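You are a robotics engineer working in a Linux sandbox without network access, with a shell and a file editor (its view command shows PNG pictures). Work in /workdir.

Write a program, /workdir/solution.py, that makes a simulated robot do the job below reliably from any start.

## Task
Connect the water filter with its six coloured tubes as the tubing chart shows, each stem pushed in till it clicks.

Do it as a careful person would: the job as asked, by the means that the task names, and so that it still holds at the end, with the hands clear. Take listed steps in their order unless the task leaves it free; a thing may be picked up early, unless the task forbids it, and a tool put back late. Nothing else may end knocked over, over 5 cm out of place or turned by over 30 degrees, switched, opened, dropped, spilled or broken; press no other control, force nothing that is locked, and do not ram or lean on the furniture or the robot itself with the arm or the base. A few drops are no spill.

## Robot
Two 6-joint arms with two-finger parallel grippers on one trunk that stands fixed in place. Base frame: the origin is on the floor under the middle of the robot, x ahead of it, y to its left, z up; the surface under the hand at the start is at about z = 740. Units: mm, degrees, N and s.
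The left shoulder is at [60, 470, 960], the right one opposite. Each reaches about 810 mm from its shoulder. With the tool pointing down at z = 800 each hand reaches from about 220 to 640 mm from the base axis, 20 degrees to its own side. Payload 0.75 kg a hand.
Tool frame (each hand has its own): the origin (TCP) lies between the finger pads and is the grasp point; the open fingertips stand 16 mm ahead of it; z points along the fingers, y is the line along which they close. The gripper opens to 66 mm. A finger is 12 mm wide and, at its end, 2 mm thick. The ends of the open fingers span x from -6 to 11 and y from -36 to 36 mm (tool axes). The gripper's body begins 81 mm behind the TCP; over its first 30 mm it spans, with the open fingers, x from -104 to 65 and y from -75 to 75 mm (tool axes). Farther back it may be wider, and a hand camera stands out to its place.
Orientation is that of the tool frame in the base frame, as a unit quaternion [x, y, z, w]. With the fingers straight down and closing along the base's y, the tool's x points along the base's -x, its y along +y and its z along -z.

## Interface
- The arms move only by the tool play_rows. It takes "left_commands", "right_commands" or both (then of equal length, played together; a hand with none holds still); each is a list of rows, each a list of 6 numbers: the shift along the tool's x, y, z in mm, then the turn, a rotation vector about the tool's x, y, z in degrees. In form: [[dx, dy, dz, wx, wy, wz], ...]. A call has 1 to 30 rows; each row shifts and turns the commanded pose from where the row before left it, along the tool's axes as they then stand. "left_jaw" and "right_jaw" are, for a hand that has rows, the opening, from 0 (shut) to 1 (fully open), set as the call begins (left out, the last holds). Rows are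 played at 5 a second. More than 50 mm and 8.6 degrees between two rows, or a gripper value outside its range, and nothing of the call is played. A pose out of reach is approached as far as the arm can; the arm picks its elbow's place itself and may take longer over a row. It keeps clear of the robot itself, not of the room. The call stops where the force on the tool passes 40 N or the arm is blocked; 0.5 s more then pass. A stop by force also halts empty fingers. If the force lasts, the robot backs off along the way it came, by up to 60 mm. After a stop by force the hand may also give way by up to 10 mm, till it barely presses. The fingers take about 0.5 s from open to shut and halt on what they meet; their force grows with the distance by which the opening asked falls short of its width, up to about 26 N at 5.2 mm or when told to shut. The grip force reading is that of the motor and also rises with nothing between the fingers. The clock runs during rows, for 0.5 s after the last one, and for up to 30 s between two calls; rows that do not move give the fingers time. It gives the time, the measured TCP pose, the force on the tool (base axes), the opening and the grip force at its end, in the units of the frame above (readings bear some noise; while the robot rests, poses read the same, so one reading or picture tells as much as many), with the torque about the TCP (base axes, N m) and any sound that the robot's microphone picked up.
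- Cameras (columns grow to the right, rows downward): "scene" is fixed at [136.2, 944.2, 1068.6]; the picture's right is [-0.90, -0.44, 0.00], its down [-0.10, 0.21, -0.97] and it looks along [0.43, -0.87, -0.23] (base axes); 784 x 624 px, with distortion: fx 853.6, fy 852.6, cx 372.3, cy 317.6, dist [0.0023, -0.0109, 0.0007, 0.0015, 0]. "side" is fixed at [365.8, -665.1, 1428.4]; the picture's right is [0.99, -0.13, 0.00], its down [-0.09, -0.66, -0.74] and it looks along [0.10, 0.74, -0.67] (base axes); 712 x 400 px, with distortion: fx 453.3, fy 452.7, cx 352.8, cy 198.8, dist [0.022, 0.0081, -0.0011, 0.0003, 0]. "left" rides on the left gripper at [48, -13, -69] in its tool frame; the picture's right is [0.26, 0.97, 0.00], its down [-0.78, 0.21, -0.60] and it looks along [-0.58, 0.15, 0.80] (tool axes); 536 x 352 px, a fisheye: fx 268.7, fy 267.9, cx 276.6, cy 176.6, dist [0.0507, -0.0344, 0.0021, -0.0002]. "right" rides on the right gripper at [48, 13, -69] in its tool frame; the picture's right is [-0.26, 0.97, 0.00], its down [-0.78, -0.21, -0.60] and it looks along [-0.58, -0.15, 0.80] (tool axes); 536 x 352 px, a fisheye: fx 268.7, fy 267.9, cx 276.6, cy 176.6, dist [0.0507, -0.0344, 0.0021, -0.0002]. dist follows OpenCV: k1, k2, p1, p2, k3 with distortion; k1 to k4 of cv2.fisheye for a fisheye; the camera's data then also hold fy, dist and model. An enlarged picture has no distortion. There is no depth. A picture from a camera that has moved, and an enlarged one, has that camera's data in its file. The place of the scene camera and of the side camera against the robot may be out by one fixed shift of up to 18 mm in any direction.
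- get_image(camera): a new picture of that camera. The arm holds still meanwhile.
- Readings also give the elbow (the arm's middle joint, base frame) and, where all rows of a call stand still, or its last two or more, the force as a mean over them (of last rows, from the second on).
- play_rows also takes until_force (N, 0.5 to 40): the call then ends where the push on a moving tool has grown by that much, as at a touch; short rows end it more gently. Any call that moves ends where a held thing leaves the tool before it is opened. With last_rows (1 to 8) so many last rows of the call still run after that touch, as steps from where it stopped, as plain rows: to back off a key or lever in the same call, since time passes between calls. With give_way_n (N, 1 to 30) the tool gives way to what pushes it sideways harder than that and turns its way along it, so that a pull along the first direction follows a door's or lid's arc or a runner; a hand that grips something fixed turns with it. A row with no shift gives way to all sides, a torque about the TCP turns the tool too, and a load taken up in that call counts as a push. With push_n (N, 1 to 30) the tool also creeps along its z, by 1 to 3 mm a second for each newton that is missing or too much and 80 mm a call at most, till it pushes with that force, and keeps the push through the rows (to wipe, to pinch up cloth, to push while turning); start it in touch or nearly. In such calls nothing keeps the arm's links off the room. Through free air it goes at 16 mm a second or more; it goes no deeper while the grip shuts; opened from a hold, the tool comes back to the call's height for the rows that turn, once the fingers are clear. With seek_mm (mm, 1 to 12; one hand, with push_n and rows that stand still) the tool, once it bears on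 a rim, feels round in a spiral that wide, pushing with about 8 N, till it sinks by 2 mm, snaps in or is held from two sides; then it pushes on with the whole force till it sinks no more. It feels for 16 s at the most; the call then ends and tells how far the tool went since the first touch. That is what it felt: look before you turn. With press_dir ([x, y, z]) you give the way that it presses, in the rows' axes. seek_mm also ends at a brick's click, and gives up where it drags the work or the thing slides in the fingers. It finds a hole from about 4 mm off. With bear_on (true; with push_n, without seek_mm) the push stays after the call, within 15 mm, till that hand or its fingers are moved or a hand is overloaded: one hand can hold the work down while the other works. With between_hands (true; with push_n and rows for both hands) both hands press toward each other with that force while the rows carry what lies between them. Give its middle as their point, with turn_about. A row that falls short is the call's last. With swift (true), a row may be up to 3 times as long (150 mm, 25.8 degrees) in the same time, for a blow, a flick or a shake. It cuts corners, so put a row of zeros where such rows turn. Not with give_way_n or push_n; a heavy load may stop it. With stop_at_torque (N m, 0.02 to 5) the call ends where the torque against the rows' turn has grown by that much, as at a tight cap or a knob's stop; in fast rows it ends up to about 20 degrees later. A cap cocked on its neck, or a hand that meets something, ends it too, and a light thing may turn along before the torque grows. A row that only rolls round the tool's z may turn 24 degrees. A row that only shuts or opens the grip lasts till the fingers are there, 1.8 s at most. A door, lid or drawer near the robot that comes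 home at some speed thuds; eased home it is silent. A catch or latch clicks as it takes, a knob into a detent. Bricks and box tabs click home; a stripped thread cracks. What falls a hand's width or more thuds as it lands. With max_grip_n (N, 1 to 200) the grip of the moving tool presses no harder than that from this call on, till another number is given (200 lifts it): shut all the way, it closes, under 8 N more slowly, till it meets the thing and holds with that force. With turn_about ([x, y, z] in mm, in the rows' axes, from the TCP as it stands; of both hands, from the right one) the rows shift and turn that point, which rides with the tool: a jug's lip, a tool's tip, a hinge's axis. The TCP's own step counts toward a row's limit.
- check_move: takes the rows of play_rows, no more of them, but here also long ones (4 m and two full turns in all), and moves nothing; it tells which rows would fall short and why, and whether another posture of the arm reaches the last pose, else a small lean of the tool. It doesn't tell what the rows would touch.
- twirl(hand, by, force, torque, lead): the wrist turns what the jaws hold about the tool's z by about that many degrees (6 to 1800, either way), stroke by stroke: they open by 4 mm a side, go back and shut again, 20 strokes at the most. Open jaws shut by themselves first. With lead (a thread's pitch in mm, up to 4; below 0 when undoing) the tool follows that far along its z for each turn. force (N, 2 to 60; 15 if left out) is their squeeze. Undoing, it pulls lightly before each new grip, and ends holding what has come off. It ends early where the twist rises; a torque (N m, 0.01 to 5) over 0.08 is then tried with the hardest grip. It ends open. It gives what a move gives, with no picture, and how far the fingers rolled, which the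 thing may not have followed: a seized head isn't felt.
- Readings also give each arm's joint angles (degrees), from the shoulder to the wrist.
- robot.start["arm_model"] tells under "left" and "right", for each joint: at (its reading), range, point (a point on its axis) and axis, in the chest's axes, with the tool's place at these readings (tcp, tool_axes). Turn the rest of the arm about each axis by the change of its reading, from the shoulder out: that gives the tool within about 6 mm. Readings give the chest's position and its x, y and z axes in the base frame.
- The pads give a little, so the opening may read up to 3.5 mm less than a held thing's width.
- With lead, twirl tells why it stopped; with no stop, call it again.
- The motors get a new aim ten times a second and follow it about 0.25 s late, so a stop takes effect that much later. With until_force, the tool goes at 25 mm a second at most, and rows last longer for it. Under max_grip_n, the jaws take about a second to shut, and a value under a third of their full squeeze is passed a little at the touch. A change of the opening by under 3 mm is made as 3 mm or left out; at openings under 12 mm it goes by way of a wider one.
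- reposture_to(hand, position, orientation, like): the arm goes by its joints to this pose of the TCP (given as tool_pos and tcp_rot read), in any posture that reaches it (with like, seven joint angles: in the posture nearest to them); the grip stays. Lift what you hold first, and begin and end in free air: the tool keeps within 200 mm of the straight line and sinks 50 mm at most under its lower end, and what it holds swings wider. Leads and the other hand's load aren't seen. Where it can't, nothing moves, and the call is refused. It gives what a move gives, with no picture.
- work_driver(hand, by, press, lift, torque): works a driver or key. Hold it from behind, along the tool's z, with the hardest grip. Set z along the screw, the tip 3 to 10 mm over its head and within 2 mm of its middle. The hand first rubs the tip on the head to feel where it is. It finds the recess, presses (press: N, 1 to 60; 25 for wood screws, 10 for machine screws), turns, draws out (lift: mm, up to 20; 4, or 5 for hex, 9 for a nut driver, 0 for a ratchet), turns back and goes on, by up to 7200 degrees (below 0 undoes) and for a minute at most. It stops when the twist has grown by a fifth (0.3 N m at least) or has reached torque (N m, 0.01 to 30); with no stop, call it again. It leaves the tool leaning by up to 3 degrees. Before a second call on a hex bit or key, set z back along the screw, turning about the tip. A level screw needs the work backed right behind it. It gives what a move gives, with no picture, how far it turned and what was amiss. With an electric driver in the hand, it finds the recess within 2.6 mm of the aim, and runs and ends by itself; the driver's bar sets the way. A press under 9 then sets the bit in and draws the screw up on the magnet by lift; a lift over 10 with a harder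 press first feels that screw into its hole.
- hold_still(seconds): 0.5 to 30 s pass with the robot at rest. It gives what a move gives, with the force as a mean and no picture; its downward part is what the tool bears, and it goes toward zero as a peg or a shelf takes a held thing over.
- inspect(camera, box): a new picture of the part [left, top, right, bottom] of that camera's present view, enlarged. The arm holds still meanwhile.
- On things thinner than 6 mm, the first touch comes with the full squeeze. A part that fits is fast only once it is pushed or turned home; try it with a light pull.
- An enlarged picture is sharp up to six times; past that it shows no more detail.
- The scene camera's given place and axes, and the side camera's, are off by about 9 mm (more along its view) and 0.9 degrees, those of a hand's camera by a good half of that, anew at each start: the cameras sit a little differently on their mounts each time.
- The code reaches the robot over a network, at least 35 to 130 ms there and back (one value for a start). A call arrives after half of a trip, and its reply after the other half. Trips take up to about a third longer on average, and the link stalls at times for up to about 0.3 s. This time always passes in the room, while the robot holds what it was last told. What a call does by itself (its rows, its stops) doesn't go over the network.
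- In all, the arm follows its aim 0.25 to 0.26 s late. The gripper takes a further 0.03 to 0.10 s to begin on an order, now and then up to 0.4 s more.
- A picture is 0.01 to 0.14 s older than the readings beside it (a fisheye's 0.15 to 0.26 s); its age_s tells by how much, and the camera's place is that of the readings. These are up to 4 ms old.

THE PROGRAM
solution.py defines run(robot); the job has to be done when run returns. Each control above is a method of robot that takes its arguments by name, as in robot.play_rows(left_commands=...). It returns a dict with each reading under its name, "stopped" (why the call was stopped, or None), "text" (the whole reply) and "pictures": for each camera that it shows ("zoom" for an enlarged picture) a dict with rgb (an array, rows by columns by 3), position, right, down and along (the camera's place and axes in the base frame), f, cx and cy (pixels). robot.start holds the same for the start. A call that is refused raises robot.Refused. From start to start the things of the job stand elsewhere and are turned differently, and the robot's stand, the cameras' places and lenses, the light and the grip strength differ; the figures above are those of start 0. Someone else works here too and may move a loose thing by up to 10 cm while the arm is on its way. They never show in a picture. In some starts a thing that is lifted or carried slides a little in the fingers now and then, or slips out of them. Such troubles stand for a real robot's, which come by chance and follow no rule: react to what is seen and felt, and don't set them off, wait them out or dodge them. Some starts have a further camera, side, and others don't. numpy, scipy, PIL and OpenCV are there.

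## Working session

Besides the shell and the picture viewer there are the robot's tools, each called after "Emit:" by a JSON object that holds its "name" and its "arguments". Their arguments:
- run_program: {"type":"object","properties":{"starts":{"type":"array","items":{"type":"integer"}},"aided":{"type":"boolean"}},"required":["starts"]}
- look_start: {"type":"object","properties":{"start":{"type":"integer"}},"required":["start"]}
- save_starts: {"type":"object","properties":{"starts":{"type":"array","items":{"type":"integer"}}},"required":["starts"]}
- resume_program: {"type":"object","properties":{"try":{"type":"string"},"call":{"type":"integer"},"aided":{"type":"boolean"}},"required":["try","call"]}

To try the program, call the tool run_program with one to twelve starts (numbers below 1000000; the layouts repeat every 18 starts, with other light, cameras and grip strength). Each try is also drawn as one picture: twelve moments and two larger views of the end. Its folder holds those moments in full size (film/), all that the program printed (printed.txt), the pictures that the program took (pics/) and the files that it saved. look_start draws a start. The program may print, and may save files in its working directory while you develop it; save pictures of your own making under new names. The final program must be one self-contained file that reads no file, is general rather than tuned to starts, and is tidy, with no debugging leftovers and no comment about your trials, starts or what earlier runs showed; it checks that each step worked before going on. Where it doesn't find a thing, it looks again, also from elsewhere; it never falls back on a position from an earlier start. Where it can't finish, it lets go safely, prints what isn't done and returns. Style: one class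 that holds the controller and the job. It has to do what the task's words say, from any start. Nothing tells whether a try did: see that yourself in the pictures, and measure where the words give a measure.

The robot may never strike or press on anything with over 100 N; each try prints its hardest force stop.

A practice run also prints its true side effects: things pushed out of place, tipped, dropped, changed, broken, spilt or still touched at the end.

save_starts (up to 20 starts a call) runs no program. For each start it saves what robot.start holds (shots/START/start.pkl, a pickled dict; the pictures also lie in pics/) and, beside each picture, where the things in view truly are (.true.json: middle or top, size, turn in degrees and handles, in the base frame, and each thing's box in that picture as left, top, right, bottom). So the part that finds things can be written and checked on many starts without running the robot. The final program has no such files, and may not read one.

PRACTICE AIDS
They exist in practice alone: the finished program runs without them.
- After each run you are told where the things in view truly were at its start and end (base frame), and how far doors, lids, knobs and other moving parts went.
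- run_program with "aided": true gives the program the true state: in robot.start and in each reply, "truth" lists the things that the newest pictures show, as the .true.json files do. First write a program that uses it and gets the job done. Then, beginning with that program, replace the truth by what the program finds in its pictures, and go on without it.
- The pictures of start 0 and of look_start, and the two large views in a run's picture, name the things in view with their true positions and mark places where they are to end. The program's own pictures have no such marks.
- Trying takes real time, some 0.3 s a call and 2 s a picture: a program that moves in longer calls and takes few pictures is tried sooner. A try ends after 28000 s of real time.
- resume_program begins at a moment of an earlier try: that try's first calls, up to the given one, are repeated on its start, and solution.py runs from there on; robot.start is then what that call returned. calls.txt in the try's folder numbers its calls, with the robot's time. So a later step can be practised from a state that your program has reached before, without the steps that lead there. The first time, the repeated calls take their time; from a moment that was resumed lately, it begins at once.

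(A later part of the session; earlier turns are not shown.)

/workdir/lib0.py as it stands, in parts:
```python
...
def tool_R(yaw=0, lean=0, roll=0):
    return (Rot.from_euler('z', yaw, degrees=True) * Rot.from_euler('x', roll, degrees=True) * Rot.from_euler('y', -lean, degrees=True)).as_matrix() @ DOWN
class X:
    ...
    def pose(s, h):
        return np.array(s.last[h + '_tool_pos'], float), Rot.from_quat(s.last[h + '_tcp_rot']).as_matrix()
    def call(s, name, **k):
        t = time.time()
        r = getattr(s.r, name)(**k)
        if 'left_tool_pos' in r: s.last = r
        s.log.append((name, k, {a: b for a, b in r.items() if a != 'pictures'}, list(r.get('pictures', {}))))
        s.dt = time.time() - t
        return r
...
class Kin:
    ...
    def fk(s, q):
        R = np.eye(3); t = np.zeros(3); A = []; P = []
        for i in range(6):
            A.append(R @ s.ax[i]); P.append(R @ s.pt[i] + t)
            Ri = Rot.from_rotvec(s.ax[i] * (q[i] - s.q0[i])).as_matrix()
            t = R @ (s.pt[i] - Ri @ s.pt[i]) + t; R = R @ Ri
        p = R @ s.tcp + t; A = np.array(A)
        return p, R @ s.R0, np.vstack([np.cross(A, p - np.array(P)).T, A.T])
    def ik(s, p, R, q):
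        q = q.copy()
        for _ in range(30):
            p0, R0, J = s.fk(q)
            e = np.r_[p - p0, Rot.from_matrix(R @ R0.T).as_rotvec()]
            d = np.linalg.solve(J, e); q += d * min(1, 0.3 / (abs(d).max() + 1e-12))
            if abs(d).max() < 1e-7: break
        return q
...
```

View /workdir/v/m.png

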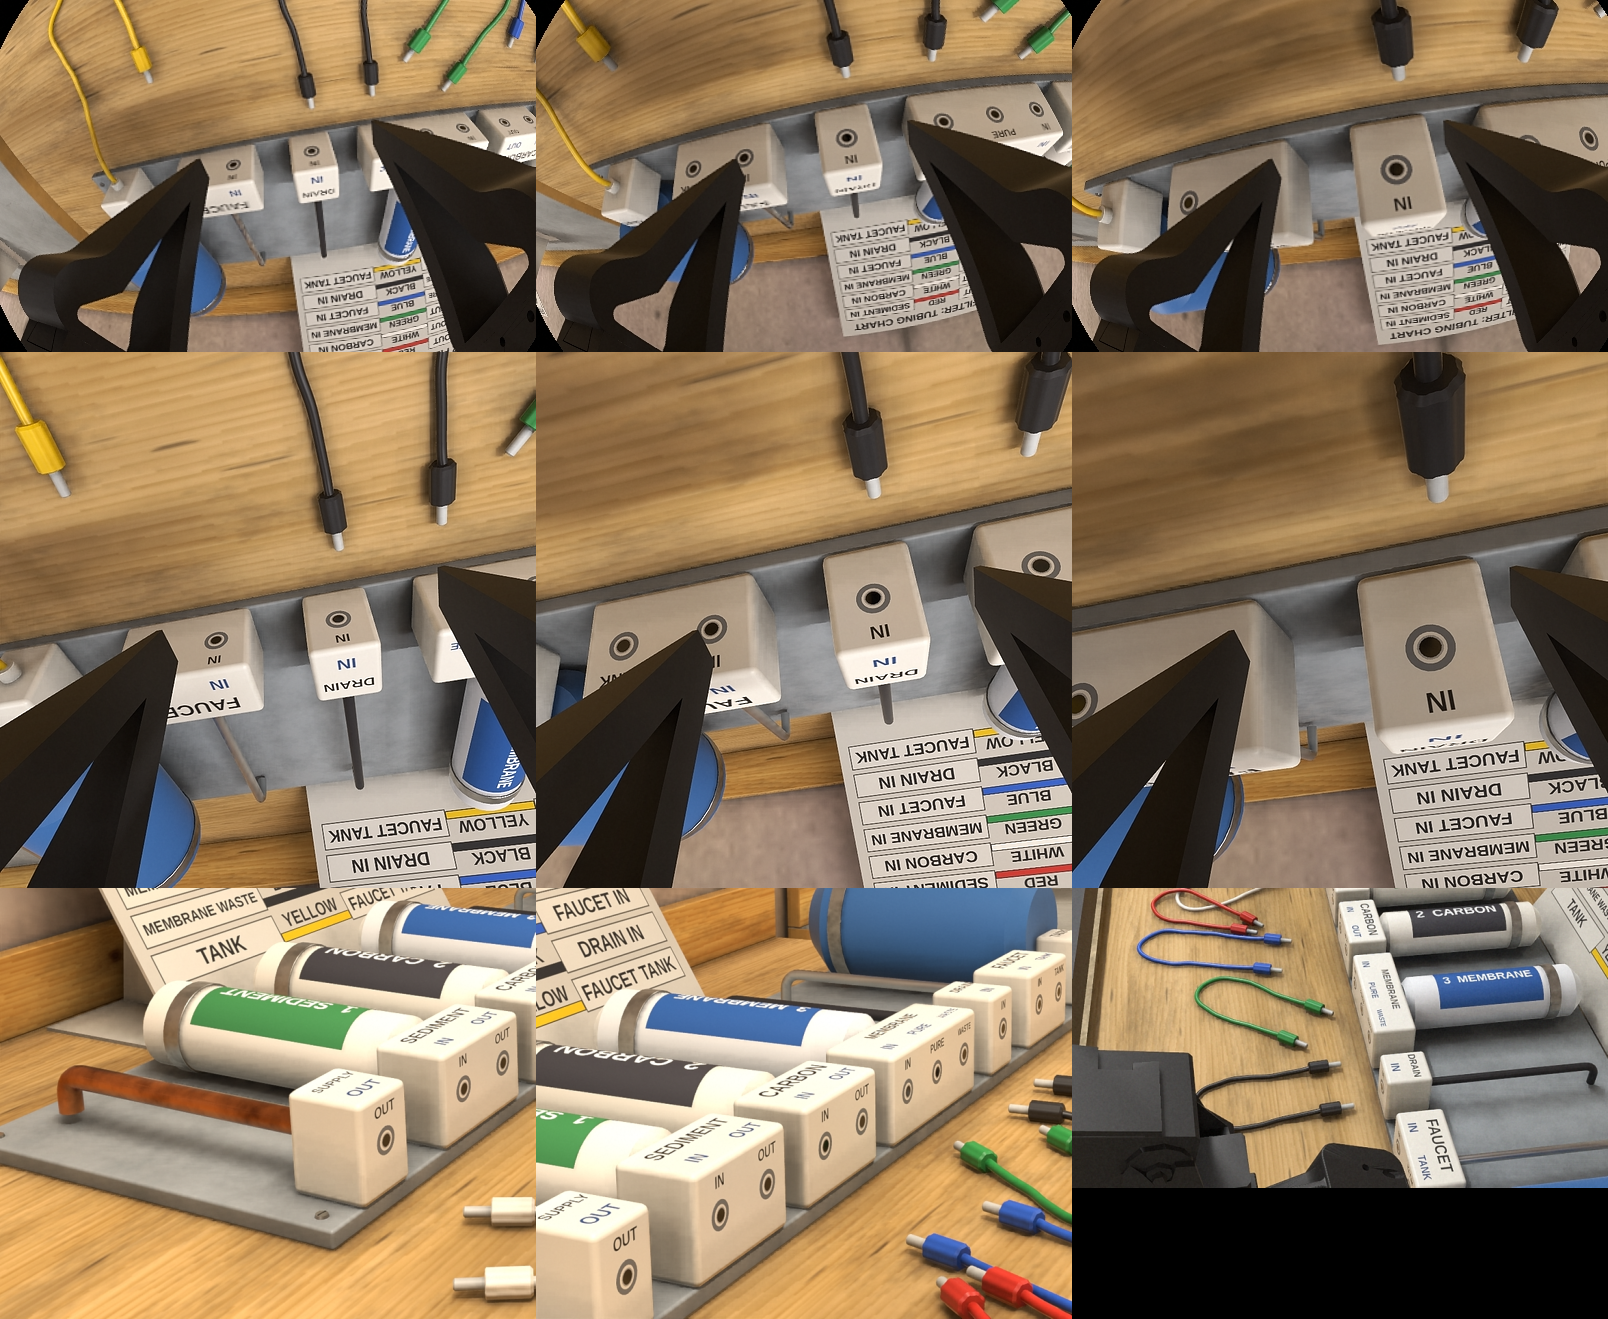

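```bash
cd /workdir; cat > cam.py <<'EOF'
import numpy as np, cv2
from scipy.spatial.transform import Rotation as Rot
np.set_printoptions(precision=2, suppress=True, linewidth=200)
def axes(p):
    return Rot.from_matrix(np.array([p['right'], p['down'], p['along']]).T).as_matrix()
def rays_cam(p, uv):
    uv = np.asarray(uv, float).reshape(-1, 2)
    m = np.c_[(uv[:, 0] - p['cx']) / p['f'], (uv[:, 1] - p['cy']) / p.get('fy', p['f'])]
    if p.get('model') == 'fisheye':
        td = np.hypot(*m.T); th = td.copy(); k = p['dist']
        for _ in range(8):
            t2 = th * th
            th = th - (th * (1 + t2 * (k[0] + t2 * (k[1] + t2 * (k[2] + t2 * k[3])))) - td) / (1 + t2 * (3 * k[0] + t2 * (5 * k[1] + t2 * (7 * k[2] + 9 * t2 * k[3]))))
        return np.c_[m * (np.sin(th) / np.maximum(td, 1e-9))[:, None], np.cos(th)]
    if p.get('model') == 'radial':
        m = cv2.undistortPoints(m.reshape(-1, 1, 2), np.eye(3), np.array(p['dist'], float)).reshape(-1, 2)
    d = np.c_[m, np.ones(len(m))]
    return d / np.linalg.norm(d, axis=1)[:, None]
def proj_cam(p, d):
    d = np.asarray(d, float)
    if p.get('model') == 'fisheye':
        r = np.hypot(d[..., 0], d[..., 1]); th = np.arctan2(r, d[..., 2]); k = p['dist']; t2 = th * th
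        s = th * (1 + t2 * (k[0] + t2 * (k[1] + t2 * (k[2] + t2 * k[3])))) / np.maximum(r, 1e-9)
        x, y = d[..., 0] * s, d[..., 1] * s
    else:
        z = np.maximum(d[..., 2], 1e-6); x, y = d[..., 0] / z, d[..., 1] / z
        if p.get('model') == 'radial':
            k1, k2, p1, p2, k3 = p['dist']; r2 = x * x + y * y; g = 1 + r2 * (k1 + r2 * (k2 + r2 * k3))
            x, y = x * g + 2 * p1 * x * y + p2 * (r2 + 2 * x * x), y * g + p1 * (r2 + 2 * y * y) + 2 * p2 * x * y
    return np.stack([x * p['f'] + p['cx'], y * p.get('fy', p['f']) + p['cy']], -1)
EOF
cat > sfm.py <<'EOF'
"""offline: SIFT bundle adjustment of a survey run"""
from cam import *
import pickle, sys, scipy.sparse as sp, scipy.sparse.linalg as spl
run = sys.argv[1]
P, am, tr = pickle.load(open(run + '/P.pkl', 'rb'))
# one pose per distinct camera position
keys = []; pid = []
for e in P:
    k = (e['cam'], tuple(np.round(e['read'][e['cam'] + '_tool_pos'] if e['cam'] in ('left', 'right') else [0, 0, 0], 1)))
    if k not in keys: keys.append(k)
    pid.append(keys.index(k))
C0 = np.array([P[pid.index(i)]['pic']['position'] for i in range(len(keys))], float)
sift = cv2.SIFT_create(2500, contrastThreshold=0.012)
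F = []
for e in P:
    g = cv2.cvtColor(e['pic']['rgb'], cv2.COLOR_RGB2GRAY)
    m = cv2.erode((cv2.blur(g, (15, 15)) > 55).astype(np.uint8), np.ones((9, 9)))
    kp, de = sift.detectAndCompute(g, m)
    de = np.sqrt(de / de.sum(1, keepdims=True))
    uv = np.array([k.pt for k in kp]) - 0.25
    F.append((rays_cam(e['pic'], uv) @ axes(e['pic']).T, de, e['pic']['f']))
par = {}
def find(a):
    while par.setdefault(a, a) != a: par[a] = par[par[a]]; a = par[a]
    return a
for i in range(len(P)):
    for j in range(i):
        if pid[i] == pid[j] or np.linalg.norm(C0[pid[i]] - C0[pid[j]]) > 260: continue
        S = F[i][1] @ F[j][1].T
        b = S.argmax(1); top = np.partition(S, -2, axis=1)[:, -2:]
        d = np.sqrt(np.maximum(2 - 2 * top, 0))
        ok = np.where((d[:, 1] < 0.75 * d[:, 0]) & (S.argmax(0)[b] == np.arange(len(b))))[0]
        a, c = F[i][0][ok], F[j][0][b[ok]]
        t = C0[pid[i]] - C0[pid[j]]; n = np.cross(t, a); n /= np.linalg.norm(n, axis=1)[:, None]
        g = abs((n * c).sum(1)) < 0.12; ok, a, c = ok[g], a[g], c[g]
        if len(ok) < 15: continue
        ai, cj = a @ axes(P[i]['pic']), c @ axes(P[j]['pic'])
        E, inl = cv2.findEssentialMat(ai[:, :2] / ai[:, 2:], cj[:, :2] / cj[:, 2:], np.eye(3), cv2.RANSAC, 0.999, 0.004)
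        if inl is None or inl.sum() < 15: continue
        for k in ok[inl.ravel() > 0]: par[find((i, k))] = find((j, b[k]))
T = {}
for a in list(par): T.setdefault(find(a), []).append(a)
T = [t for t in T.values() if len(set(i for i, k in t)) == len(t) and len(set(pid[i] for i, k in t)) >= 3]
oc = np.array([pid[i] for t in T for i, k in t]); op = np.array([n for n, t in enumerate(T) for _ in t])
od = np.array([F[i][0][k] for t in T for i, k in t]); ow = np.array([F[i][2] for t in T for i, k in t])
print(len(T), len(oc))
def tri(C, D, op, n):
    M = np.eye(3) - D[:, :, None] * D[:, None, :]
    A = np.zeros((n, 3, 3)); b = np.zeros((n, 3)); np.add.at(A, op, M); np.add.at(b, op, (M @ C[:, :, None])[..., 0])
    return np.linalg.solve(A + 1e-9 * np.eye(3), b[..., None])[..., 0]
def skew(v):
    z = np.zeros(len(v)); return np.array([[z, -v[:, 2], v[:, 1]], [v[:, 2], z, -v[:, 0]], [-v[:, 1], v[:, 0], z]]).transpose(2, 0, 1)
X = tri(C0[oc], od, op, len(T)); C = C0.copy(); W = Rot.identity(len(C)); nc = len(C)
good = ((X[:, 2] > 680) & (X[:, 2] < 1100) & (X[:, 0] > 200) & (X[:, 0] < 900))[op]
for it, sc in enumerate([40, 40, 20, 20, 10, 10, 5, 5, 3, 3, 2, 2, 1, 1, 1, 1, .7, .7, .7, .7]):
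    D = W[oc].apply(od); V = X[op] - C[oc]; L = np.linalg.norm(V, axis=1); U = V / L[:, None]
    r = (U - D) * ow[:, None]; e = np.linalg.norm(r, axis=1); w = good / np.sqrt(1 + (e / sc) ** 2) / (1 + (e / sc / 5) ** 2) / max(sc / 2, .5)
    Jx = (np.eye(3) - U[:, :, None] * U[:, None, :]) / L[:, None, None] * (ow * w)[:, None, None]; Jw = skew(D) * (ow * w)[:, None, None]
    n = len(oc); rr = np.repeat(np.arange(3 * n), 9)
    cc = np.concatenate([6 * oc[:, None] + np.arange(6), 6 * nc + 3 * op[:, None] + np.arange(3)], 1)[:, None, :].repeat(3, 1).ravel()
    J = sp.csr_matrix((np.concatenate([-Jx, Jw, Jx], 2).ravel(), (rr, cc)), shape=(3 * n, 6 * nc + 3 * len(X)))
    pw = np.r_[np.tile([1 / 10.] * 3 + [1 / .1] * 3, nc), np.full(3 * len(X), 1 / 300.)] ** 2
    pr = np.r_[np.c_[C - C0, W.as_rotvec()].ravel(), np.zeros(3 * len(X))]
    H = (J.T @ J + sp.diags(pw)).tocsc(); g = J.T @ (r * w[:, None]).ravel() + pw * pr
    k = 6 * nc; A = H[:k, :k].toarray(); B = H[:k, k:]; Dm = H[k:, k:].tobsr((3, 3)); Di = sp.bsr_matrix((np.linalg.inv(Dm.data), Dm.indices, Dm.indptr), shape=Dm.shape)
    dc = -np.linalg.solve(A - (B @ Di @ B.T).toarray(), g[:k] - B @ (Di @ g[k:])); dx = -Di @ (g[k:] + B.T @ dc)
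    dc = dc.reshape(-1, 6); C += dc[:, :3]; W = Rot.from_rotvec(dc[:, 3:]) * W; X += dx.reshape(-1, 3)
print('median px', np.median(e[good]))
cnt = np.bincount(op, good & (e < 1.5), len(X)); print('obs per cam', np.bincount(oc, good & (e < 1.5), nc).astype(int))
pickle.dump(dict(pid=pid, C=C, C0=C0, W=W.as_matrix(), X=X[cnt >= 4], n=np.bincount(oc, good & (e < 1.5), nc)), open(run + '/sfm.pkl', 'wb'))
Xg = X[cnt >= 4]; t = Xg[(Xg[:, 0] < 490) & (abs(Xg[:, 2] - 740) < 25)]
for _ in range(8):
    co = np.linalg.lstsq(np.c_[t[:, :2] - [420, 0], np.ones(len(t))], t[:, 2], rcond=None)[0]; d = np.c_[t[:, :2] - [420, 0], np.ones(len(t))] @ co - t[:, 2]; t = t[abs(d) < max(2.5 * d.std(), .3)]
print('table', co * [1000, 1000, 1], len(t), d.std())
EOF
time python3 sfm.py runs/005_start0
```

```text
4244 21677
median px 0.35221429602838095
obs per cam [290 139  57 170 223 417 228  88 179 237 414 233 113 164 174 443 285 139 189 216 281 308 228 382 200 392 357 195 392 218 470 333 185 361 211 419 399 204 333 233 481 401 273 372 293   0   0]
table [ 13.23  -9.72 740.32] 642 0.9997271608077383
real	0m45.619s
user	1m23.451s
sys	0m2.337s
```

```bash
cd /workdir; cat > sfm2.py <<'EOF'
from cam import *
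import pickle, sys
run = sys.argv[1]
P, am, tr = pickle.load(open(run + '/P.pkl', 'rb')); S = pickle.load(open(run + '/sfm.pkl', 'rb'))
X = S['X']; C = S['C']; W = S['W']; pid = S['pid']
def view(i, G):
    p = P[i]['pic']; R = W[pid[i]] @ axes(p); uv = proj_cam(p, (G - C[pid[i]]) @ R).astype(np.float32)
    return cv2.remap(p['rgb'], uv[..., 0], uv[..., 1], cv2.INTER_LINEAR)
def plane(t, ax, tol=.3):
    o = [a for a in range(3) if a != ax]
    for _ in range(10):
        A = np.c_[t[:, o], np.ones(len(t))]; co = np.linalg.lstsq(A, t[:, ax], rcond=None)[0]; d = A @ co - t[:, ax]; t = t[abs(d) < max(2 * d.std(), tol)]
    return co, d.std(), len(t)
co, s, n = plane(X[(X[:, 0] < 490) & (abs(X[:, 2] - 740) < 25)], 2); print(co, s, n)
nz = np.array([-co[0], -co[1], 1]); nz /= np.linalg.norm(nz)
R = Rot.align_vectors([[0, 0, 1]], [nz])[0].as_matrix(); o = np.array([450, 0, co[0] * 450 + co[2]])
X = (X - o) @ R.T + [450, 0, 740]; C = (C - o) @ R.T + [450, 0, 740]; W = R @ W
f = X[(abs(X[:, 0] - 525) < 18) & (abs(X[:, 2] - 785) < 20)]
co, s, n = plane(f, 0); print(co, s, n)
R = Rot.from_euler('z', np.arctan(co[0])).as_matrix(); o = np.array([450, 0, 740])
X = (X - o) @ R.T + o; C = (C - o) @ R.T + o; W = R @ W
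f = X[(abs(X[:, 0] - 525) < 18) & (abs(X[:, 2] - 785) < 20)]; xf = np.median(f[:, 0]); print('face', xf)
if __name__ == '__main__':
    im = np.full((700, 1900, 3), 255, np.uint8)
    for p in X:
        cv2.circle(im, (int((520 - p[1]) * 2), int(420 - (p[0] - 400) * 1.5)), 1, (0, 0, 0), -1)
        if p[0] < 580: cv2.circle(im, (int((520 - p[1]) * 2), int(650 - (p[2] - 740) * 2)), 1, (255, 0, 0), -1)
    yy, zz = np.meshgrid(np.arange(430, -370, -800 / 1900), np.arange(825, 735, -800 / 1900)); G = np.stack([yy * 0 + xf, yy, zz], -1)
    strips = []
    for ids in ([3, 13, 23, 33, 53, 63, 73, 83], [5, 15, 25, 35, 55, 65, 75, 85]):
        out = np.zeros(G.shape, np.uint8); best = np.full(yy.shape, 1e9)
        for i in ids:
            d = abs(yy - C[pid[i]][1] - (-10 if P[i]['cam'] == 'right' else 10)); v = view(i, G); d[v.max(2) == 0] = 1e9; m = d < best; out[m] = v[m]; best[m] = d[m]
        strips.append(out[:, :1900, ::-1])
    cv2.imwrite('v/m.png', np.vstack([im] + strips))
EOF
python3 sfm2.py runs/005_start0
```

```text
[  0.01  -0.01 735.13] 0.6834268267097495 533
[ -0.     0.02 507.56] 0.10662586614189325 19
face 525.6454626832533
```

View /workdir/v/m.png

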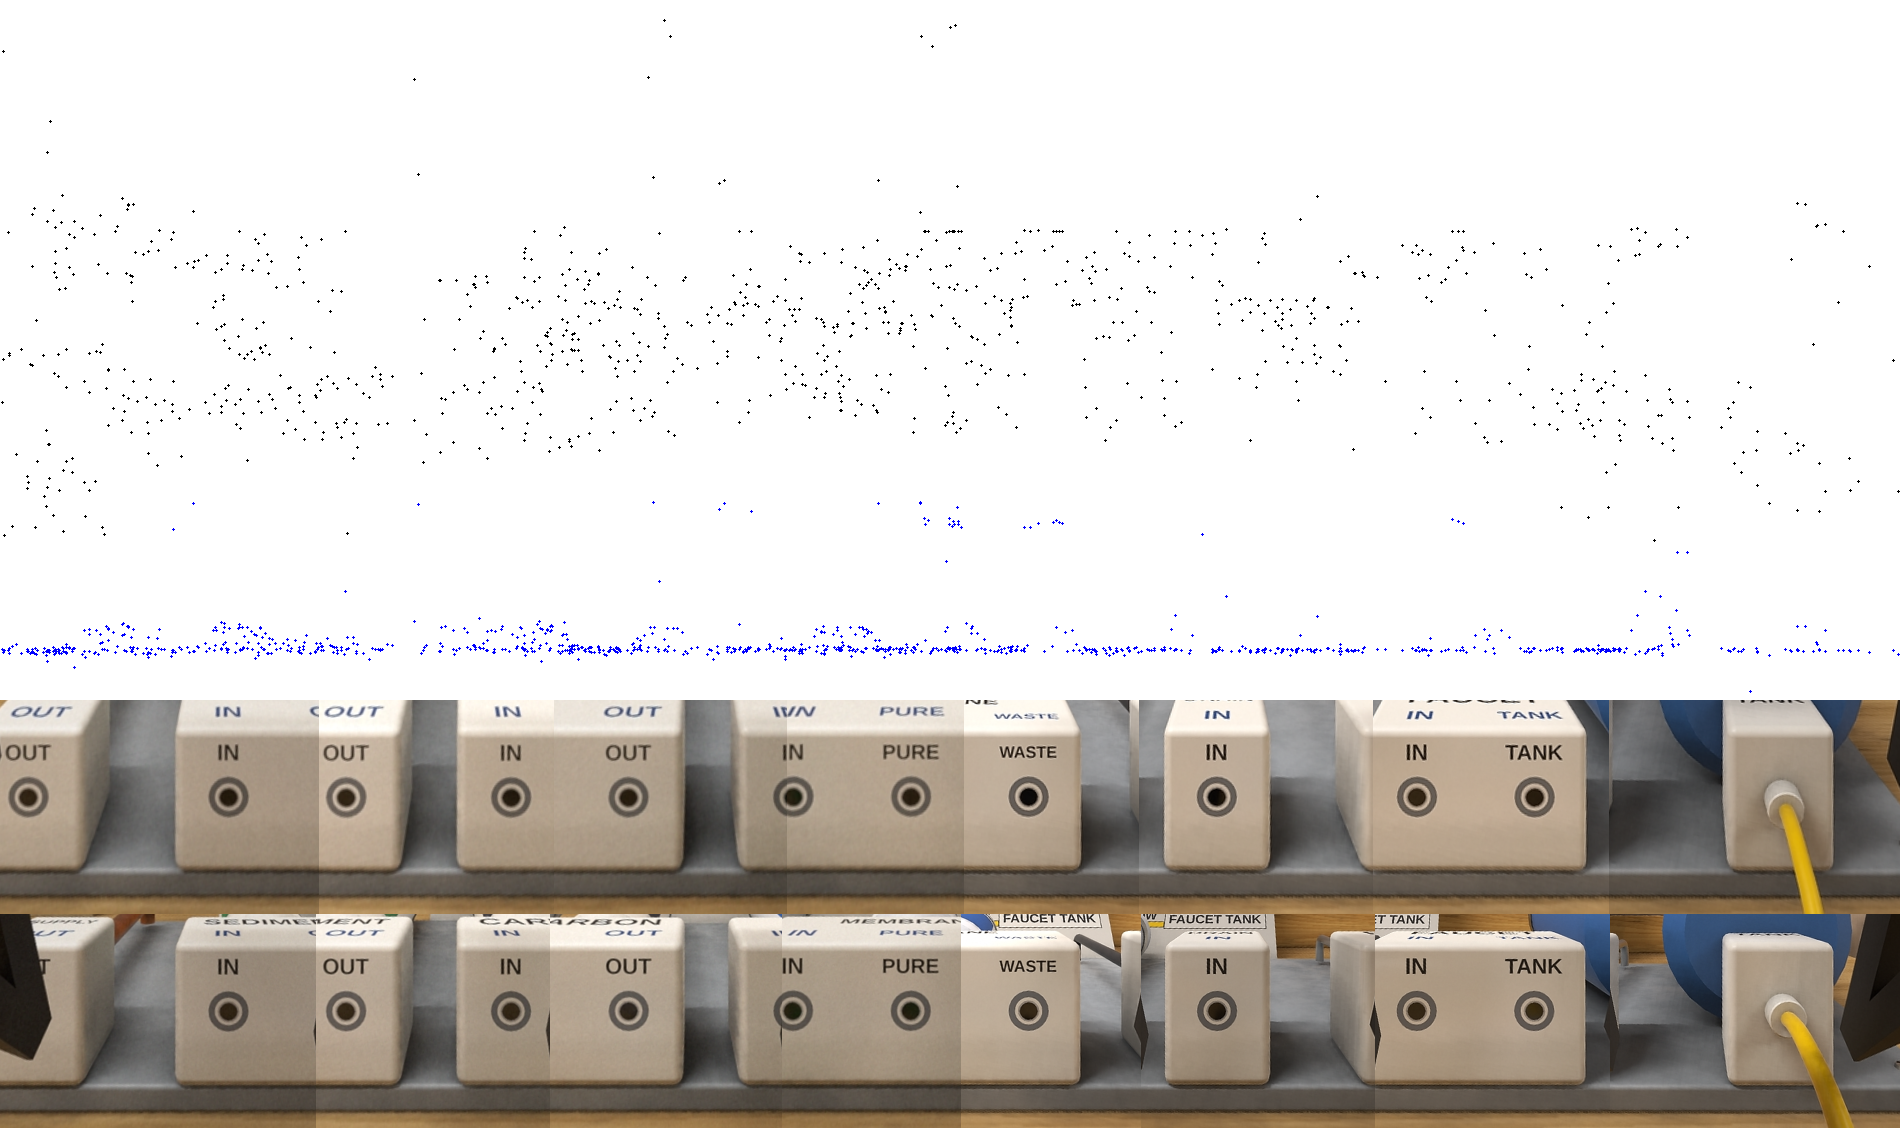

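```bash
cd /workdir; cat > an3.py <<'EOF'
from sfm2 import *
from lib0 import Kin
sc=1.0105
o=np.array([xf,430-28*800/1900,740]); C=(C-o)*sc+[525,420,740]
for h in ('right','left'):
    K=Kin(am[h],np.array([0,0,960.]))
    A=[];b=[]
    for i in range(0,90,2):
        e=P[i]
        if e['cam']!=h: continue
        rd=e['read']; p=np.array(rd[h+'_tool_pos']); Rt=Rot.from_quat(rd[h+'_tcp_rot']).as_matrix(); q=np.array(rd[h+'_joint angles'])[K.IDX]
        c0=np.array(e['pic']['position']); w=Rot.from_matrix(W[pid[i]]).as_rotvec(degrees=True)
        tcp=C[pid[i]]+W[pid[i]]@(p-c0)
        pf,Rf,J=K.fk(np.radians(q))
        print(h[0],p.round(),q.round(),'dC',(C[pid[i]]-c0).round(1),'dTCP',(tcp-p).round(1),'w',w.round(1),'wtool',(Rt.T@w).round(1),'fk',(pf-p).round(1))
EOF
python3 an3.py runs/005_start0
```

```text
[  0.01  -0.01 735.13] 0.6834268267097495 533
[ -0.     0.02 507.56] 0.10662586614189325 19
face 525.6454626832533
r [ 398. -298.  924.] [ 29.   4. 112.  -5.  56.  32.] dC [-1.3 -6.9  1.1] dTCP [-1.6 -3.8  0.3] w [-0.5  0.9  3.6] wtool [-0.   1.  -3.7] fk [ 0.2 -0.   0.2]
r [ 423. -299.  857.] [ 33.   9. 128. -44.  22.  72.] dC [-0.6 -6.6 -2.3] dTCP [-0.6 -4.5 -2.8] w [-2.2  0.8  2.6] wtool [ 0.6  0.8 -3.4] fk [ 0.1  0.3 -0. ]
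r [ 468. -299.  804.] [ 30.  22. 123. -81.  16. 106.] dC [-0.2 -6.9 -3. ] dTCP [ 0.  -5.  -3.2] w [-2.5  0.5  2.3] wtool [ 0.8  0.5 -3.3] fk [ 0.4 -0.5  0.1]
r [ 416. -299.  821.] [ 25.  14. 124.   2.  22.  -2.] dC [ 1.9 -8.1 -1.2] dTCP [ 0.9 -5.7 -1.6] w [-1.5 -0.1  3.2] wtool [ 0.3  0.6 -3.5] fk [-0.2 -0.  -0.1]
r [ 418. -300.  833.] [ 33.  16. 118. -27.  37.  79.] dC [-2.4 -2.9 -0.9] dTCP [-1.8 -0.8 -1.8] w [-1.2  1.7  3.1] wtool [ 0.7  1.1 -3.5] fk [-0.2 -0.1  0.2]
r [ 398. -203.  935.] [41. 12. 99. -7. 60. 44.] dC [-1.4 -6.3  1.6] dTCP [-1.7 -3.3  0.7] w [-0.8  1.   3.6] wtool [ 0.1  1.  -3.7] fk [ 0.4 -0.2  0. ]
r [ 422. -199.  859.] [ 46.  18. 113. -40.  33.  78.] dC [-0.6 -6.1 -1.8] dTCP [-0.6 -4.  -2.6] w [-2.2  0.9  2.6] wtool [ 0.6  0.9 -3.3] fk [ 0.2 -0.1  0.3]
r [ 468. -199.  806.] [ 43.  29. 109. -58.  27.  93.] dC [-0.3 -5.9 -2.8] dTCP [-0.3 -4.1 -3.3] w [-2.5  0.7  2.3] wtool [ 0.8  0.8 -3.3] fk [-0.  -0.   0.2]
r [ 419. -199.  822.] [ 39.  22. 111.  -9.  28.  21.] dC [ 1.4 -7.9 -0.9] dTCP [ 0.4 -5.6 -1.4] w [-1.5  0.   3.2] wtool [ 0.2  0.7 -3.4] fk [ 0.3 -0.2  0.2]
r [ 420. -200.  835.] [ 45.  25. 102. -25.  48.  86.] dC [-2.8 -2.7 -0.6] dTCP [-2.2 -0.5 -1.6] w [-1.1  1.8  3.1] wtool [ 0.6  1.2 -3.5] fk [-0.5 -0.2 -0.2]
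r [ 401. -102.  936.] [50. 26. 78. -8. 69. 52.] dC [-1.3 -6.5  1.7] dTCP [-1.7 -3.4  0.7] w [-0.8  1.1  3.7] wtool [ 0.1  1.1 -3.8] fk [-0.5  0.4  0.4]
r [423. -98. 860.] [ 55.  29.  93. -36.  44.  78.] dC [-0.8 -5.9 -1.5] dTCP [-0.9 -3.7 -2.4] w [-2.1  1.   2.7] wtool [ 0.5  1.  -3.4] fk [-0.2 -0.3  0.1]
r [ 469. -100.  806.] [ 51.  39.  89. -46.  38.  86.] dC [-0.4 -6.  -2.3] dTCP [-0.4 -4.  -3.1] w [-2.4  0.9  2.4] wtool [ 0.6  1.  -3.4] fk [ 0.1 -0.5 -0.2]
r [ 417. -100.  819.] [ 49.  32.  93. -13.  38.  33.] dC [ 1.5 -7.9 -0.1] dTCP [ 0.3 -5.4 -0.9] w [-1.5  0.2  3.3] wtool [ 0.1  0.8 -3.5] fk [ 0.1 -0.1  0.3]
r [ 420. -101.  836.] [ 53.  37.  80. -23.  59.  90.] dC [-3.1 -2.7 -0.2] dTCP [-2.5 -0.4 -1.3] w [-1.1  1.9  3.3] wtool [ 0.6  1.3 -3.7] fk [ 0.   0.  -0.1]
r [400.  -1. 937.] [57. 46. 42. -8. 85. 57.] dC [-1.5 -7.4  2.1] dTCP [-2.  -4.1  1. ] w [-0.7  1.2  3.9] wtool [ 0.   1.2 -4. ] fk [ 0.4 -0.4  0.2]
r [421.  -1. 848.] [ 61.  46.  64. -30.  58.  75.] dC [-1.2 -6.  -0.5] dTCP [-1.4 -3.5 -1.7] w [-2.1  1.2  2.9] wtool [ 0.4  1.2 -3.5] fk [-0.  -0.4 -0.7]
r [468.  -0. 806.] [ 58.  54.  59. -37.  53.  77.] dC [-1.1 -6.2 -1.5] dTCP [-1.2 -3.9 -2.6] w [-2.4  1.1  2.6] wtool [ 0.5  1.1 -3.5] fk [-0.4  0.1 -0.1]
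r [418.  -2. 814.] [ 56.  47.  67. -13.  51.  38.] dC [ 1.2 -8.4  0.7] dTCP [-0.2 -5.6 -0.1] w [-1.4  0.4  3.4] wtool [-0.1  0.9 -3.6] fk [ 0.1 -0.1  0.2]
r [421.  -0. 836.] [ 59.  56.  44. -20.  78.  88.] dC [-3.3 -3.1  0.5] dTCP [-2.8 -0.6 -0.8] w [-1.1  2.   3.4] wtool [ 0.6  1.4 -3.8] fk [-0.3 -0.1 -0.3]
l [401. 447. 933.] [  4.  -4. 121.   0.  53.   4.] dC [ 0.8 -0.6  7.6] dTCP [ 0.5 -2.9  6.9] w [ 1.   0.8 -3.2] wtool [-0.4  0.8  3.3] fk [ 0.1 -0.2  0.2]
l [423. 448. 854.] [  4.   2. 138. -11.   9.  15.] dC [-1.  -0.6  5.7] dTCP [-1.  -3.4  4.9] w [ 1.6  0.8 -2.8] wtool [0.  0.8 3.3] fk [0.1 0.1 0.2]
l [446. 447. 825.] [  4.  11. 136. -38.   2.  42.] dC [-1.3 -0.8  5.5] dTCP [-1.3 -3.6  4.7] w [ 1.8  0.8 -2.8] wtool [-0.   0.8  3.3] fk [-0.1  0.   0.1]
l [395. 449. 846.] [ 10.   4. 132. -19.  32.  49.] dC [-0.1 -2.6  6.8] dTCP [ 1.  -4.9  6.2] w [ 0.7  1.1 -3.1] wtool [-0.2  0.6  3.3] fk [ 0.1 -0.   0.3]
l [396. 446. 853.] [ -2.   3. 133.  19.  31. -42.] dC [1.1 1.5 6.9] dTCP [-0.4 -0.9  6. ] w [ 1.4  0.4 -3.2] wtool [-0.1  1.   3.3] fk [0.3 0.2 0.3]
l [382. 350. 956.] [ 22.  -4. 115.  -3.  61.  23.] dC [ 1.2 -1.1  7.1] dTCP [ 1.1 -3.2  6.7] w [ 0.9  0.6 -3.1] wtool [-0.5  0.7  3.2] fk [0.1 0.3 0.3]
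l [403. 349. 880.] [ 26.  -0. 134. -29.  24.  50.] dC [-0.3 -0.8  5.8] dTCP [-0.2 -3.5  5.2] w [ 1.8  0.6 -2.9] wtool [-0.2  0.7  3.4] fk [-0.1  0.2 -0.3]
l [446. 349. 826.] [ 23.  13. 131. -66.  13.  86.] dC [-1.1 -1.2  5. ] dTCP [-1.  -4.   4.4] w [ 1.9  0.7 -2.9] wtool [-0.1  0.7  3.5] fk [ 0.1 -0.3  0.4]
l [395. 352. 848.] [ 28.   9. 125. -23.  39.  69.] dC [ 0.1 -2.8  6.5] dTCP [ 1.2 -5.   6. ] w [ 0.8  1.1 -3.1] wtool [-0.2  0.5  3.4] fk [ 0.2 -0.4 -0.2]
l [398. 348. 850.] [ 18.   6. 129.   8.  28. -13.] dC [1.2 0.7 6. ] dTCP [-0.  -1.5  5.3] w [ 1.5  0.2 -3.1] wtool [-0.3  0.9  3.4] fk [ 0.  -0.  -0.1]
l [382. 251. 958.] [ 36.   4. 105.  -5.  64.  38.] dC [ 1.1 -1.6  6.7] dTCP [ 1.1 -3.7  6.3] w [ 1.   0.5 -3.1] wtool [-0.5  0.5  3.2] fk [-0.1  0.4 -0.2]
l [403. 248. 883.] [ 41.   8. 121. -34.  33.  67.] dC [-0.5 -1.3  5.3] dTCP [-0.3 -3.9  4.9] w [ 1.8  0.5 -2.9] wtool [-0.3  0.5  3.4] fk [ 0.1 -0.1  0.5]
l [446. 250. 827.] [ 38.  20. 119. -55.  24.  86.] dC [-1.  -1.2  5. ] dTCP [-0.9 -4.   4.5] w [ 2.   0.6 -2.9] wtool [-0.1  0.6  3.5] fk [ 0.2 -0.2  0. ]
l [397. 253. 846.] [ 41.  18. 112. -23.  48.  80.] dC [ 0.  -3.   6.2] dTCP [ 1.3 -5.2  5.9] w [ 0.8  1.  -3.1] wtool [-0.2  0.4  3.3] fk [ 0.4 -0.5 -0.1]
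l [398. 249. 848.] [ 34.  12. 120.  -3.  31.  11.] dC [1.4 0.4 6.8] dTCP [ 0.2 -1.7  6.1] w [ 1.6  0.2 -3.1] wtool [-0.4  0.9  3.4] fk [-0.1  0.   0.1]
l [383. 152. 958.] [47. 17. 88. -6. 70. 49.] dC [ 1.1 -1.4  6.2] dTCP [ 1.1 -3.5  5.8] w [ 0.9  0.5 -3.1] wtool [-0.5  0.5  3.2] fk [ 0.3 -0.4  0.5]
l [404. 149. 882.] [ 52.  19. 104. -33.  43.  74.] dC [-0.5 -1.3  5. ] dTCP [-0.3 -4.   4.7] w [ 1.8  0.5 -2.9] wtool [-0.2  0.5  3.4] fk [-0.5 -0.1 -0.5]
l [446. 151. 825.] [ 49.  29. 102. -46.  34.  84.] dC [-1.  -1.5  4.7] dTCP [-0.8 -4.2  4.3] w [ 2.   0.6 -2.8] wtool [-0.2  0.6  3.5] fk [0.2 0.1 0.3]
l [396. 154. 841.] [ 51.  29.  93. -21.  57.  86.] dC [ 0.  -3.   5.6] dTCP [ 1.3 -5.2  5.3] w [ 0.8  0.9 -3.1] wtool [-0.2  0.3  3.3] fk [ 0.4  0.2 -0.1]
l [398. 150. 846.] [ 46.  22. 104.  -9.  38.  27.] dC [1.2 0.4 6. ] dTCP [ 0.1 -1.7  5.3] w [ 1.6  0.1 -3.1] wtool [-0.4  0.8  3.4] fk [ 0.3  0.5 -0.3]
l [385.  53. 959.] [55. 33. 62. -7. 81. 56.] dC [ 1.3 -1.5  6. ] dTCP [ 1.4 -3.6  5.7] w [ 0.9  0.4 -3. ] wtool [-0.4  0.4  3.1] fk [-0.4  0.1  0.1]
l [403.  51. 881.] [ 59.  33.  81. -29.  54.  74.] dC [-0.5 -1.5  5.1] dTCP [-0.3 -4.   4.8] w [ 1.8  0.5 -2.9] wtool [-0.2  0.5  3.3] fk [ 0.2  0.3 -0.3]
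l [448.  53. 826.] [ 56.  42.  79. -37.  47.  79.] dC [-1.  -1.3  4.7] dTCP [-0.8 -3.9  4.3] w [ 2.   0.5 -2.8] wtool [-0.2  0.5  3.4] fk [-0.   0.1  0. ]
l [402.  51. 858.] [ 57.  43.  65. -19.  72.  88.] dC [-0.1 -3.2  5.4] dTCP [ 1.2 -5.3  5.2] w [ 0.9  0.8 -3. ] wtool [-0.2  0.3  3.2] fk [-0.3 -0.1  0.3]
l [398.  52. 841.] [ 54.  35.  82. -11.  48.  35.] dC [1.2 0.6 5.7] dTCP [ 0.1 -1.5  5.1] w [ 1.5  0.1 -3.1] wtool [-0.4  0.7  3.3] fk [-0.2 -0.3  0.2]
```

```bash
cd /workdir; cat >> lib0.py <<'EOF'
LO = np.radians([-0.2, -0.9, -0.25, -0.3, -0.3, -0.3]); HI = np.radians([0.2, 1.8, 0.25, 0.3, 0.3, 0.3])
class Y(X):
    def __init__(s, robot):
        super().__init__(robot)
        s.K = {h: Kin(robot.start['arm_model'][h], np.array([0, 0, 960.])) for h in ('left', 'right')}
        s.P = []
    def show(s, h): pass
    def q(s, h): return np.radians(np.array(s.last[h + '_joint angles'])[Kin.IDX])
    def rep(s, h, tag, p=None):
        K = s.K[h]; r = s.last; qr = s.q(h); qc = K.ik(*s.cmd[h], qr)
        J = K.fk(qr)[2]; tau = J[:3].T @ np.array(r[h + '_force']) / 1000 + J[3:].T @ np.array(r[h + '_torque'])
        print(len(s.log), tag, s.pose(h)[0] - (0 if p is None else p), 'e', np.degrees(qr - qc).round(1), 'F', r[h + '_force'], 'tau', tau.round(1), 'w', r[h + '_gripper_width'], r[h + '_gripper_force'], r['stopped'] or '', [v for k, v in r.items() if 'sound' in k or 'hear' in k] or '')
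    def move(s, h, *a, **k):
        r = super().move(h, *a, **k)
        if r['stopped']: s.cmd[h] = s.pose(h)
        return r
    def reach(s, h, p, R, tol=0.7, tries=5, **k):
        K = s.K[h]; p = np.array(p, float)
        for i in range(tries):
            q = s.q(h); pm, Rm = s.pose(h); pf, Rf, J = K.fk(q)
            if i and np.linalg.norm(p - pm) < tol: break
            qt = K.ik(p + pf - pm, R, q); d = qt - q; qc = K.ik(*s.cmd[h], q)
            if i == 0:
                qn = qt - np.where(d > 0, LO, HI) * np.clip(abs(d) / np.radians(.5), 0, 1) * 0.8
            else:
                e = q - qc
                need = np.where(d > 0, np.maximum(e - LO * .8, 0), np.minimum(e - HI * .8, 0))
                qn = qc + d + need * (abs(d) > np.radians([.05, .15, .1, .3, .3, .4]))
            s.move(h, *K.fk(qn)[:2], still=1, **k); s.rep(h, ' reach', p)
    def shot(s, h, box=None):
        r = s.call('inspect', camera=h, box=box) if box else s.call('get_image', camera=h)
        p = list(r['pictures'].values())[0]
        s.P.append(dict(cam=h, pic=p, read={k: v for k, v in s.last.items() if k not in ('pictures', 'truth')}, truth=r.get('truth'), cmd=dict(s.cmd)))
    def plugs(s, c):
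        print([(t['centre'], t['yaw'], t['tilt']) for t in s.last['truth'] if t['name'] == c + ' stem plug'])
    def save(s):
        pickle.dump((s.P, s.r.start.get('arm_model'), s.r.start.get('truth')), open('P.pkl', 'wb'))
EOF
cat lib0.py > solution.py; cat >> solution.py <<'EOF'
def run(robot):
    x = Y(robot); h = 'right'
    E = Rot.from_rotvec([0.5, 1.0, -3.5], degrees=True).as_matrix()
    B = [190, 90, 370, 270]
    for lean in (10, 20, 30):
        R = tool_R(4, lean) @ E.T
        g = np.array([465, -77.5, 747.5]) - tool_R(4, lean)[:, 2] * 9 + [0.5, 4, 2.5]
        x.reach(h, g + [0, 0, 45], R, jaw=0.55); x.shot(h, B)
        x.reach(h, g + [0, 0, 2], R); x.shot(h, B)
        x.move(h, *x.cmd[h], jaw=0, n=4); x.rep(h, 'shut', g); x.shot(h, B); x.plugs('black')
        x.reach(h, g + [0, 0, 40], R); x.shot(h, B); x.plugs('black')
        x.reach(h, g + [0, 0, 2], R)
        x.move(h, *x.cmd[h], jaw=0.55, n=4); x.plugs('black')
    x.save()
EOF
```

```text
(no output)
```

Emit:
{"name": "run_program", "arguments": {"starts": [0], "aided": true}}

```text
start 0: the program ran to its end; ended at 68 s after 68 calls; force stops 0; side effects: none; picture: runs/006_start0/film.png
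truly, at the start (base frame, mm): red tube middle [316.0, 342.0, 746.0]; red stem plug middle [403.0, 299.0, 748.0], turned -134.0 degrees; red stem plug middle [390.0, 277.0, 748.0], turned -114.0 degrees; white tube middle [353.0, 393.0, 744.0]; white stem plug middle [422.0, 472.0, 747.0], turned -61.0 degrees; white stem plug middle [457.0, 405.0, 747.0], turned -64.0 degrees; green tube middle [376.0, 125.0, 744.0]; green stem plug middle [475.0, 94.0, 747.0], turned -127.0 degrees; green stem plug middle [434.0, 39.0, 747.0], turned -127.0 degrees; blue tube middle [318.0, 249.0, 744.0]; blue stem plug middle [436.0, 248.0, 747.0], turned -107.0 degrees; blue stem plug middle [416.0, 183.0, 747.0], turned -107.0 degrees; black tube middle [372.0, -50.0, 744.0]; black stem plug middle [467.0, -9.0, 747.0], turned -86.0 degrees; black stem plug middle [472.0, -77.0, 747.0], turned -86.0 degrees; yellow tube middle [370.0, -295.0, 752.0]
truly, at the end (base frame, mm): red tube middle [316.0, 342.0, 746.0]; red stem plug middle [403.0, 299.0, 748.0], turned -134.0 degrees; red stem plug middle [390.0, 277.0, 748.0], turned -114.0 degrees; white tube middle [353.0, 393.0, 744.0]; white stem plug middle [422.0, 472.0, 747.0], turned -61.0 degrees; white stem plug middle [457.0, 405.0, 747.0], turned -64.0 degrees; green tube middle [376.0, 125.0, 744.0]; green stem plug middle [475.0, 94.0, 747.0], turned -127.0 degrees; green stem plug middle [434.0, 39.0, 747.0], turned -127.0 degrees; blue tube middle [318.0, 249.0, 744.0]; blue stem plug middle [436.0, 248.0, 747.0], turned -107.0 degrees; blue stem plug middle [416.0, 183.0, 747.0], turned -107.0 degrees; black tube middle [372.0, -49.0, 744.0]; black stem plug middle [468.0, -9.0, 747.0], turned -87.0 degrees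; black stem plug middle [472.0, -76.0, 747.0], turned -87.0 degrees; yellow tube middle [370.0, -295.0, 752.0]
 -72.0, 747.0], -85.0, 90)]
47  reach [-0.31  0.31 -0.79] e [-0.1  1.5 -0.2  0.7  0.3 -0.3] F [10.2, 12.7, -6.3] tau [ 0.8  1.2 -3.4 -0.2 -2.4  0.1] w 36.7 0.1  
48  reach [ 0.39  0.01 -0.29] e [-0.1  1.6 -0.2  0.3  0.1 -0.2] F [10.2, 13.1, -6.1] tau [ 1.1  1.1 -3.5 -0.3 -2.4  0. ] w 36.7 0.0  
50  reach [-1.61 -1.09  0.61] e [-0.  -0.9  0.6  0.4  0.2  0.1] F [-6.8, -8.4, 5.6] tau [-0.9 -0.7  2.5  0.3  2.   0. ] w 36.7 0.0  
51  reach [-0.21  1.11 -0.19] e [ 0.  -0.9  0.3  0.9  0.3 -0.4] F [-7.7, -8.6, 5.2] tau [-0.5 -0.4  2.8  0.3  2.   0. ] w 36.7 0.1  
52  reach [1.09 0.61 0.01] e [ 0.1 -0.8 -0.4  0.3  0.2  0.1] F [1.9, 3.5, 3.1] tau [ 0.4 -2.3 -2.1 -0.2 -0.5  0.1] w 36.7 0.1  
53  reach [-0.71  0.31 -1.29] e [ 0.1 -0.7 -0.3 -0.2 -0.1  0.3] F [2.4, 2.5, 3.4] tau [-0.1 -2.4 -2.1 -0.4 -0.4  0. ] w 36.7 0.0  
54  reach [-0.71  0.31 -1.39] e [ 0.1 -0.6 -0.2 -0.1 -0.3  0.3] F [5.5, 7.1, 3.3] tau [ 0.5 -3.4 -4.  -0.6 -1.2  0. ] w 36.4 0.0  
56 shut [ 0.09 -3.89  0.41] e [-0.2 -0.6 -0.1  0.3  0.4 -0.6] F [-2.0, -4.4, 5.8] tau [-0.9 -2.4 -0.2 -0.3  0.6 -0. ] w 13.7 26.0  
[([467.0, -9.0, 747.0], -87.0, 90), ([473.0, -77.0, 747.0], -87.0, 90)]
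58  reach [-0.51 -1.49 -1.89] e [-0.1  1.5  0.1 -0.2 -0.2  0.6] F [8.1, 10.4, -7.5] tau [ 1.1  1.8 -2.4 -0.2 -2.3 -0. ] w 13.7 25.7  
59  reach [-1.61 -1.69 -2.19] e [-0.1  1.6  0.4  0.2  0.1  0. ] F [3.7, 5.4, -5.8] tau [ 0.5  2.4 -0.2  0.1 -0.7 -0. ] w 13.7 26.2  
60  reach [-1.71 -0.49 -1.59] e [-0.1  1.7  0.4  0.8  0.4 -0.8] F [1.8, 1.7, -6.3] tau [-0.2  3.4  1.4  0.2  0.1 -0. ] w 13.7 25.7  
61  reach [0.59 0.41 1.11] e [-0.1  1.6  0.3  0.6  0.4 -0.5] F [0.6, -0.6, -5.9] tau [-0.6  3.5  2.1  0.3  0.5  0. ] w 13.7 25.7  
62  reach [-0.01  1.71  0.91] e [-0.1  1.5  0.3  0.1  0.2 -0.1] F [4.1, 7.4, -6.0] tau [ 1.2  2.2 -0.8  0.1 -1.1 -0.1] w 13.7 26.3  
[([467.0, -7.0, 748.0], -87.0, 90), ([473.0, -71.0, 788.0], -87.0, 90)]
64  reach [-1.81 -1.49 -0.29] e [ 0.  -0.9  0.2  1.1  0.5 -0.7] F [-7.6, -9.8, 5.2] tau [-1.1 -0.2  3.2  0.4  2.2  0.1] w 13.7 25.6  
65  reach [ 0.69  0.91 -0.49] e [-0.  -0.7  0.1  0.8  0.4 -0.7] F [-6.8, -9.5, 3.9] tau [-1.1  0.1  3.   0.3  1.8  0. ] w 13.7 25.6  
66  reach [ 0.09  0.81 -1.09] e [ 0.   1.6 -0.3  0.7  0.1 -0.4] F [7.3, 11.5, -7.5] tau [ 1.6  1.6 -2.5 -0.2 -2.  -0. ] w 13.7 26.1  
67  reach [ 0.09 -0.29 -0.49] e [ 0.   1.6 -0.   0.1 -0.5  0.6] F [8.5, 11.0, -8.7] tau [ 1.1  1.8 -2.7 -0.  -2.4  0.1] w 13.7 26.1  
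[([468.0, -9.0, 747.0], -87.0, 90), ([472.0, -76.0, 747.0], -87.0, 90)]
```

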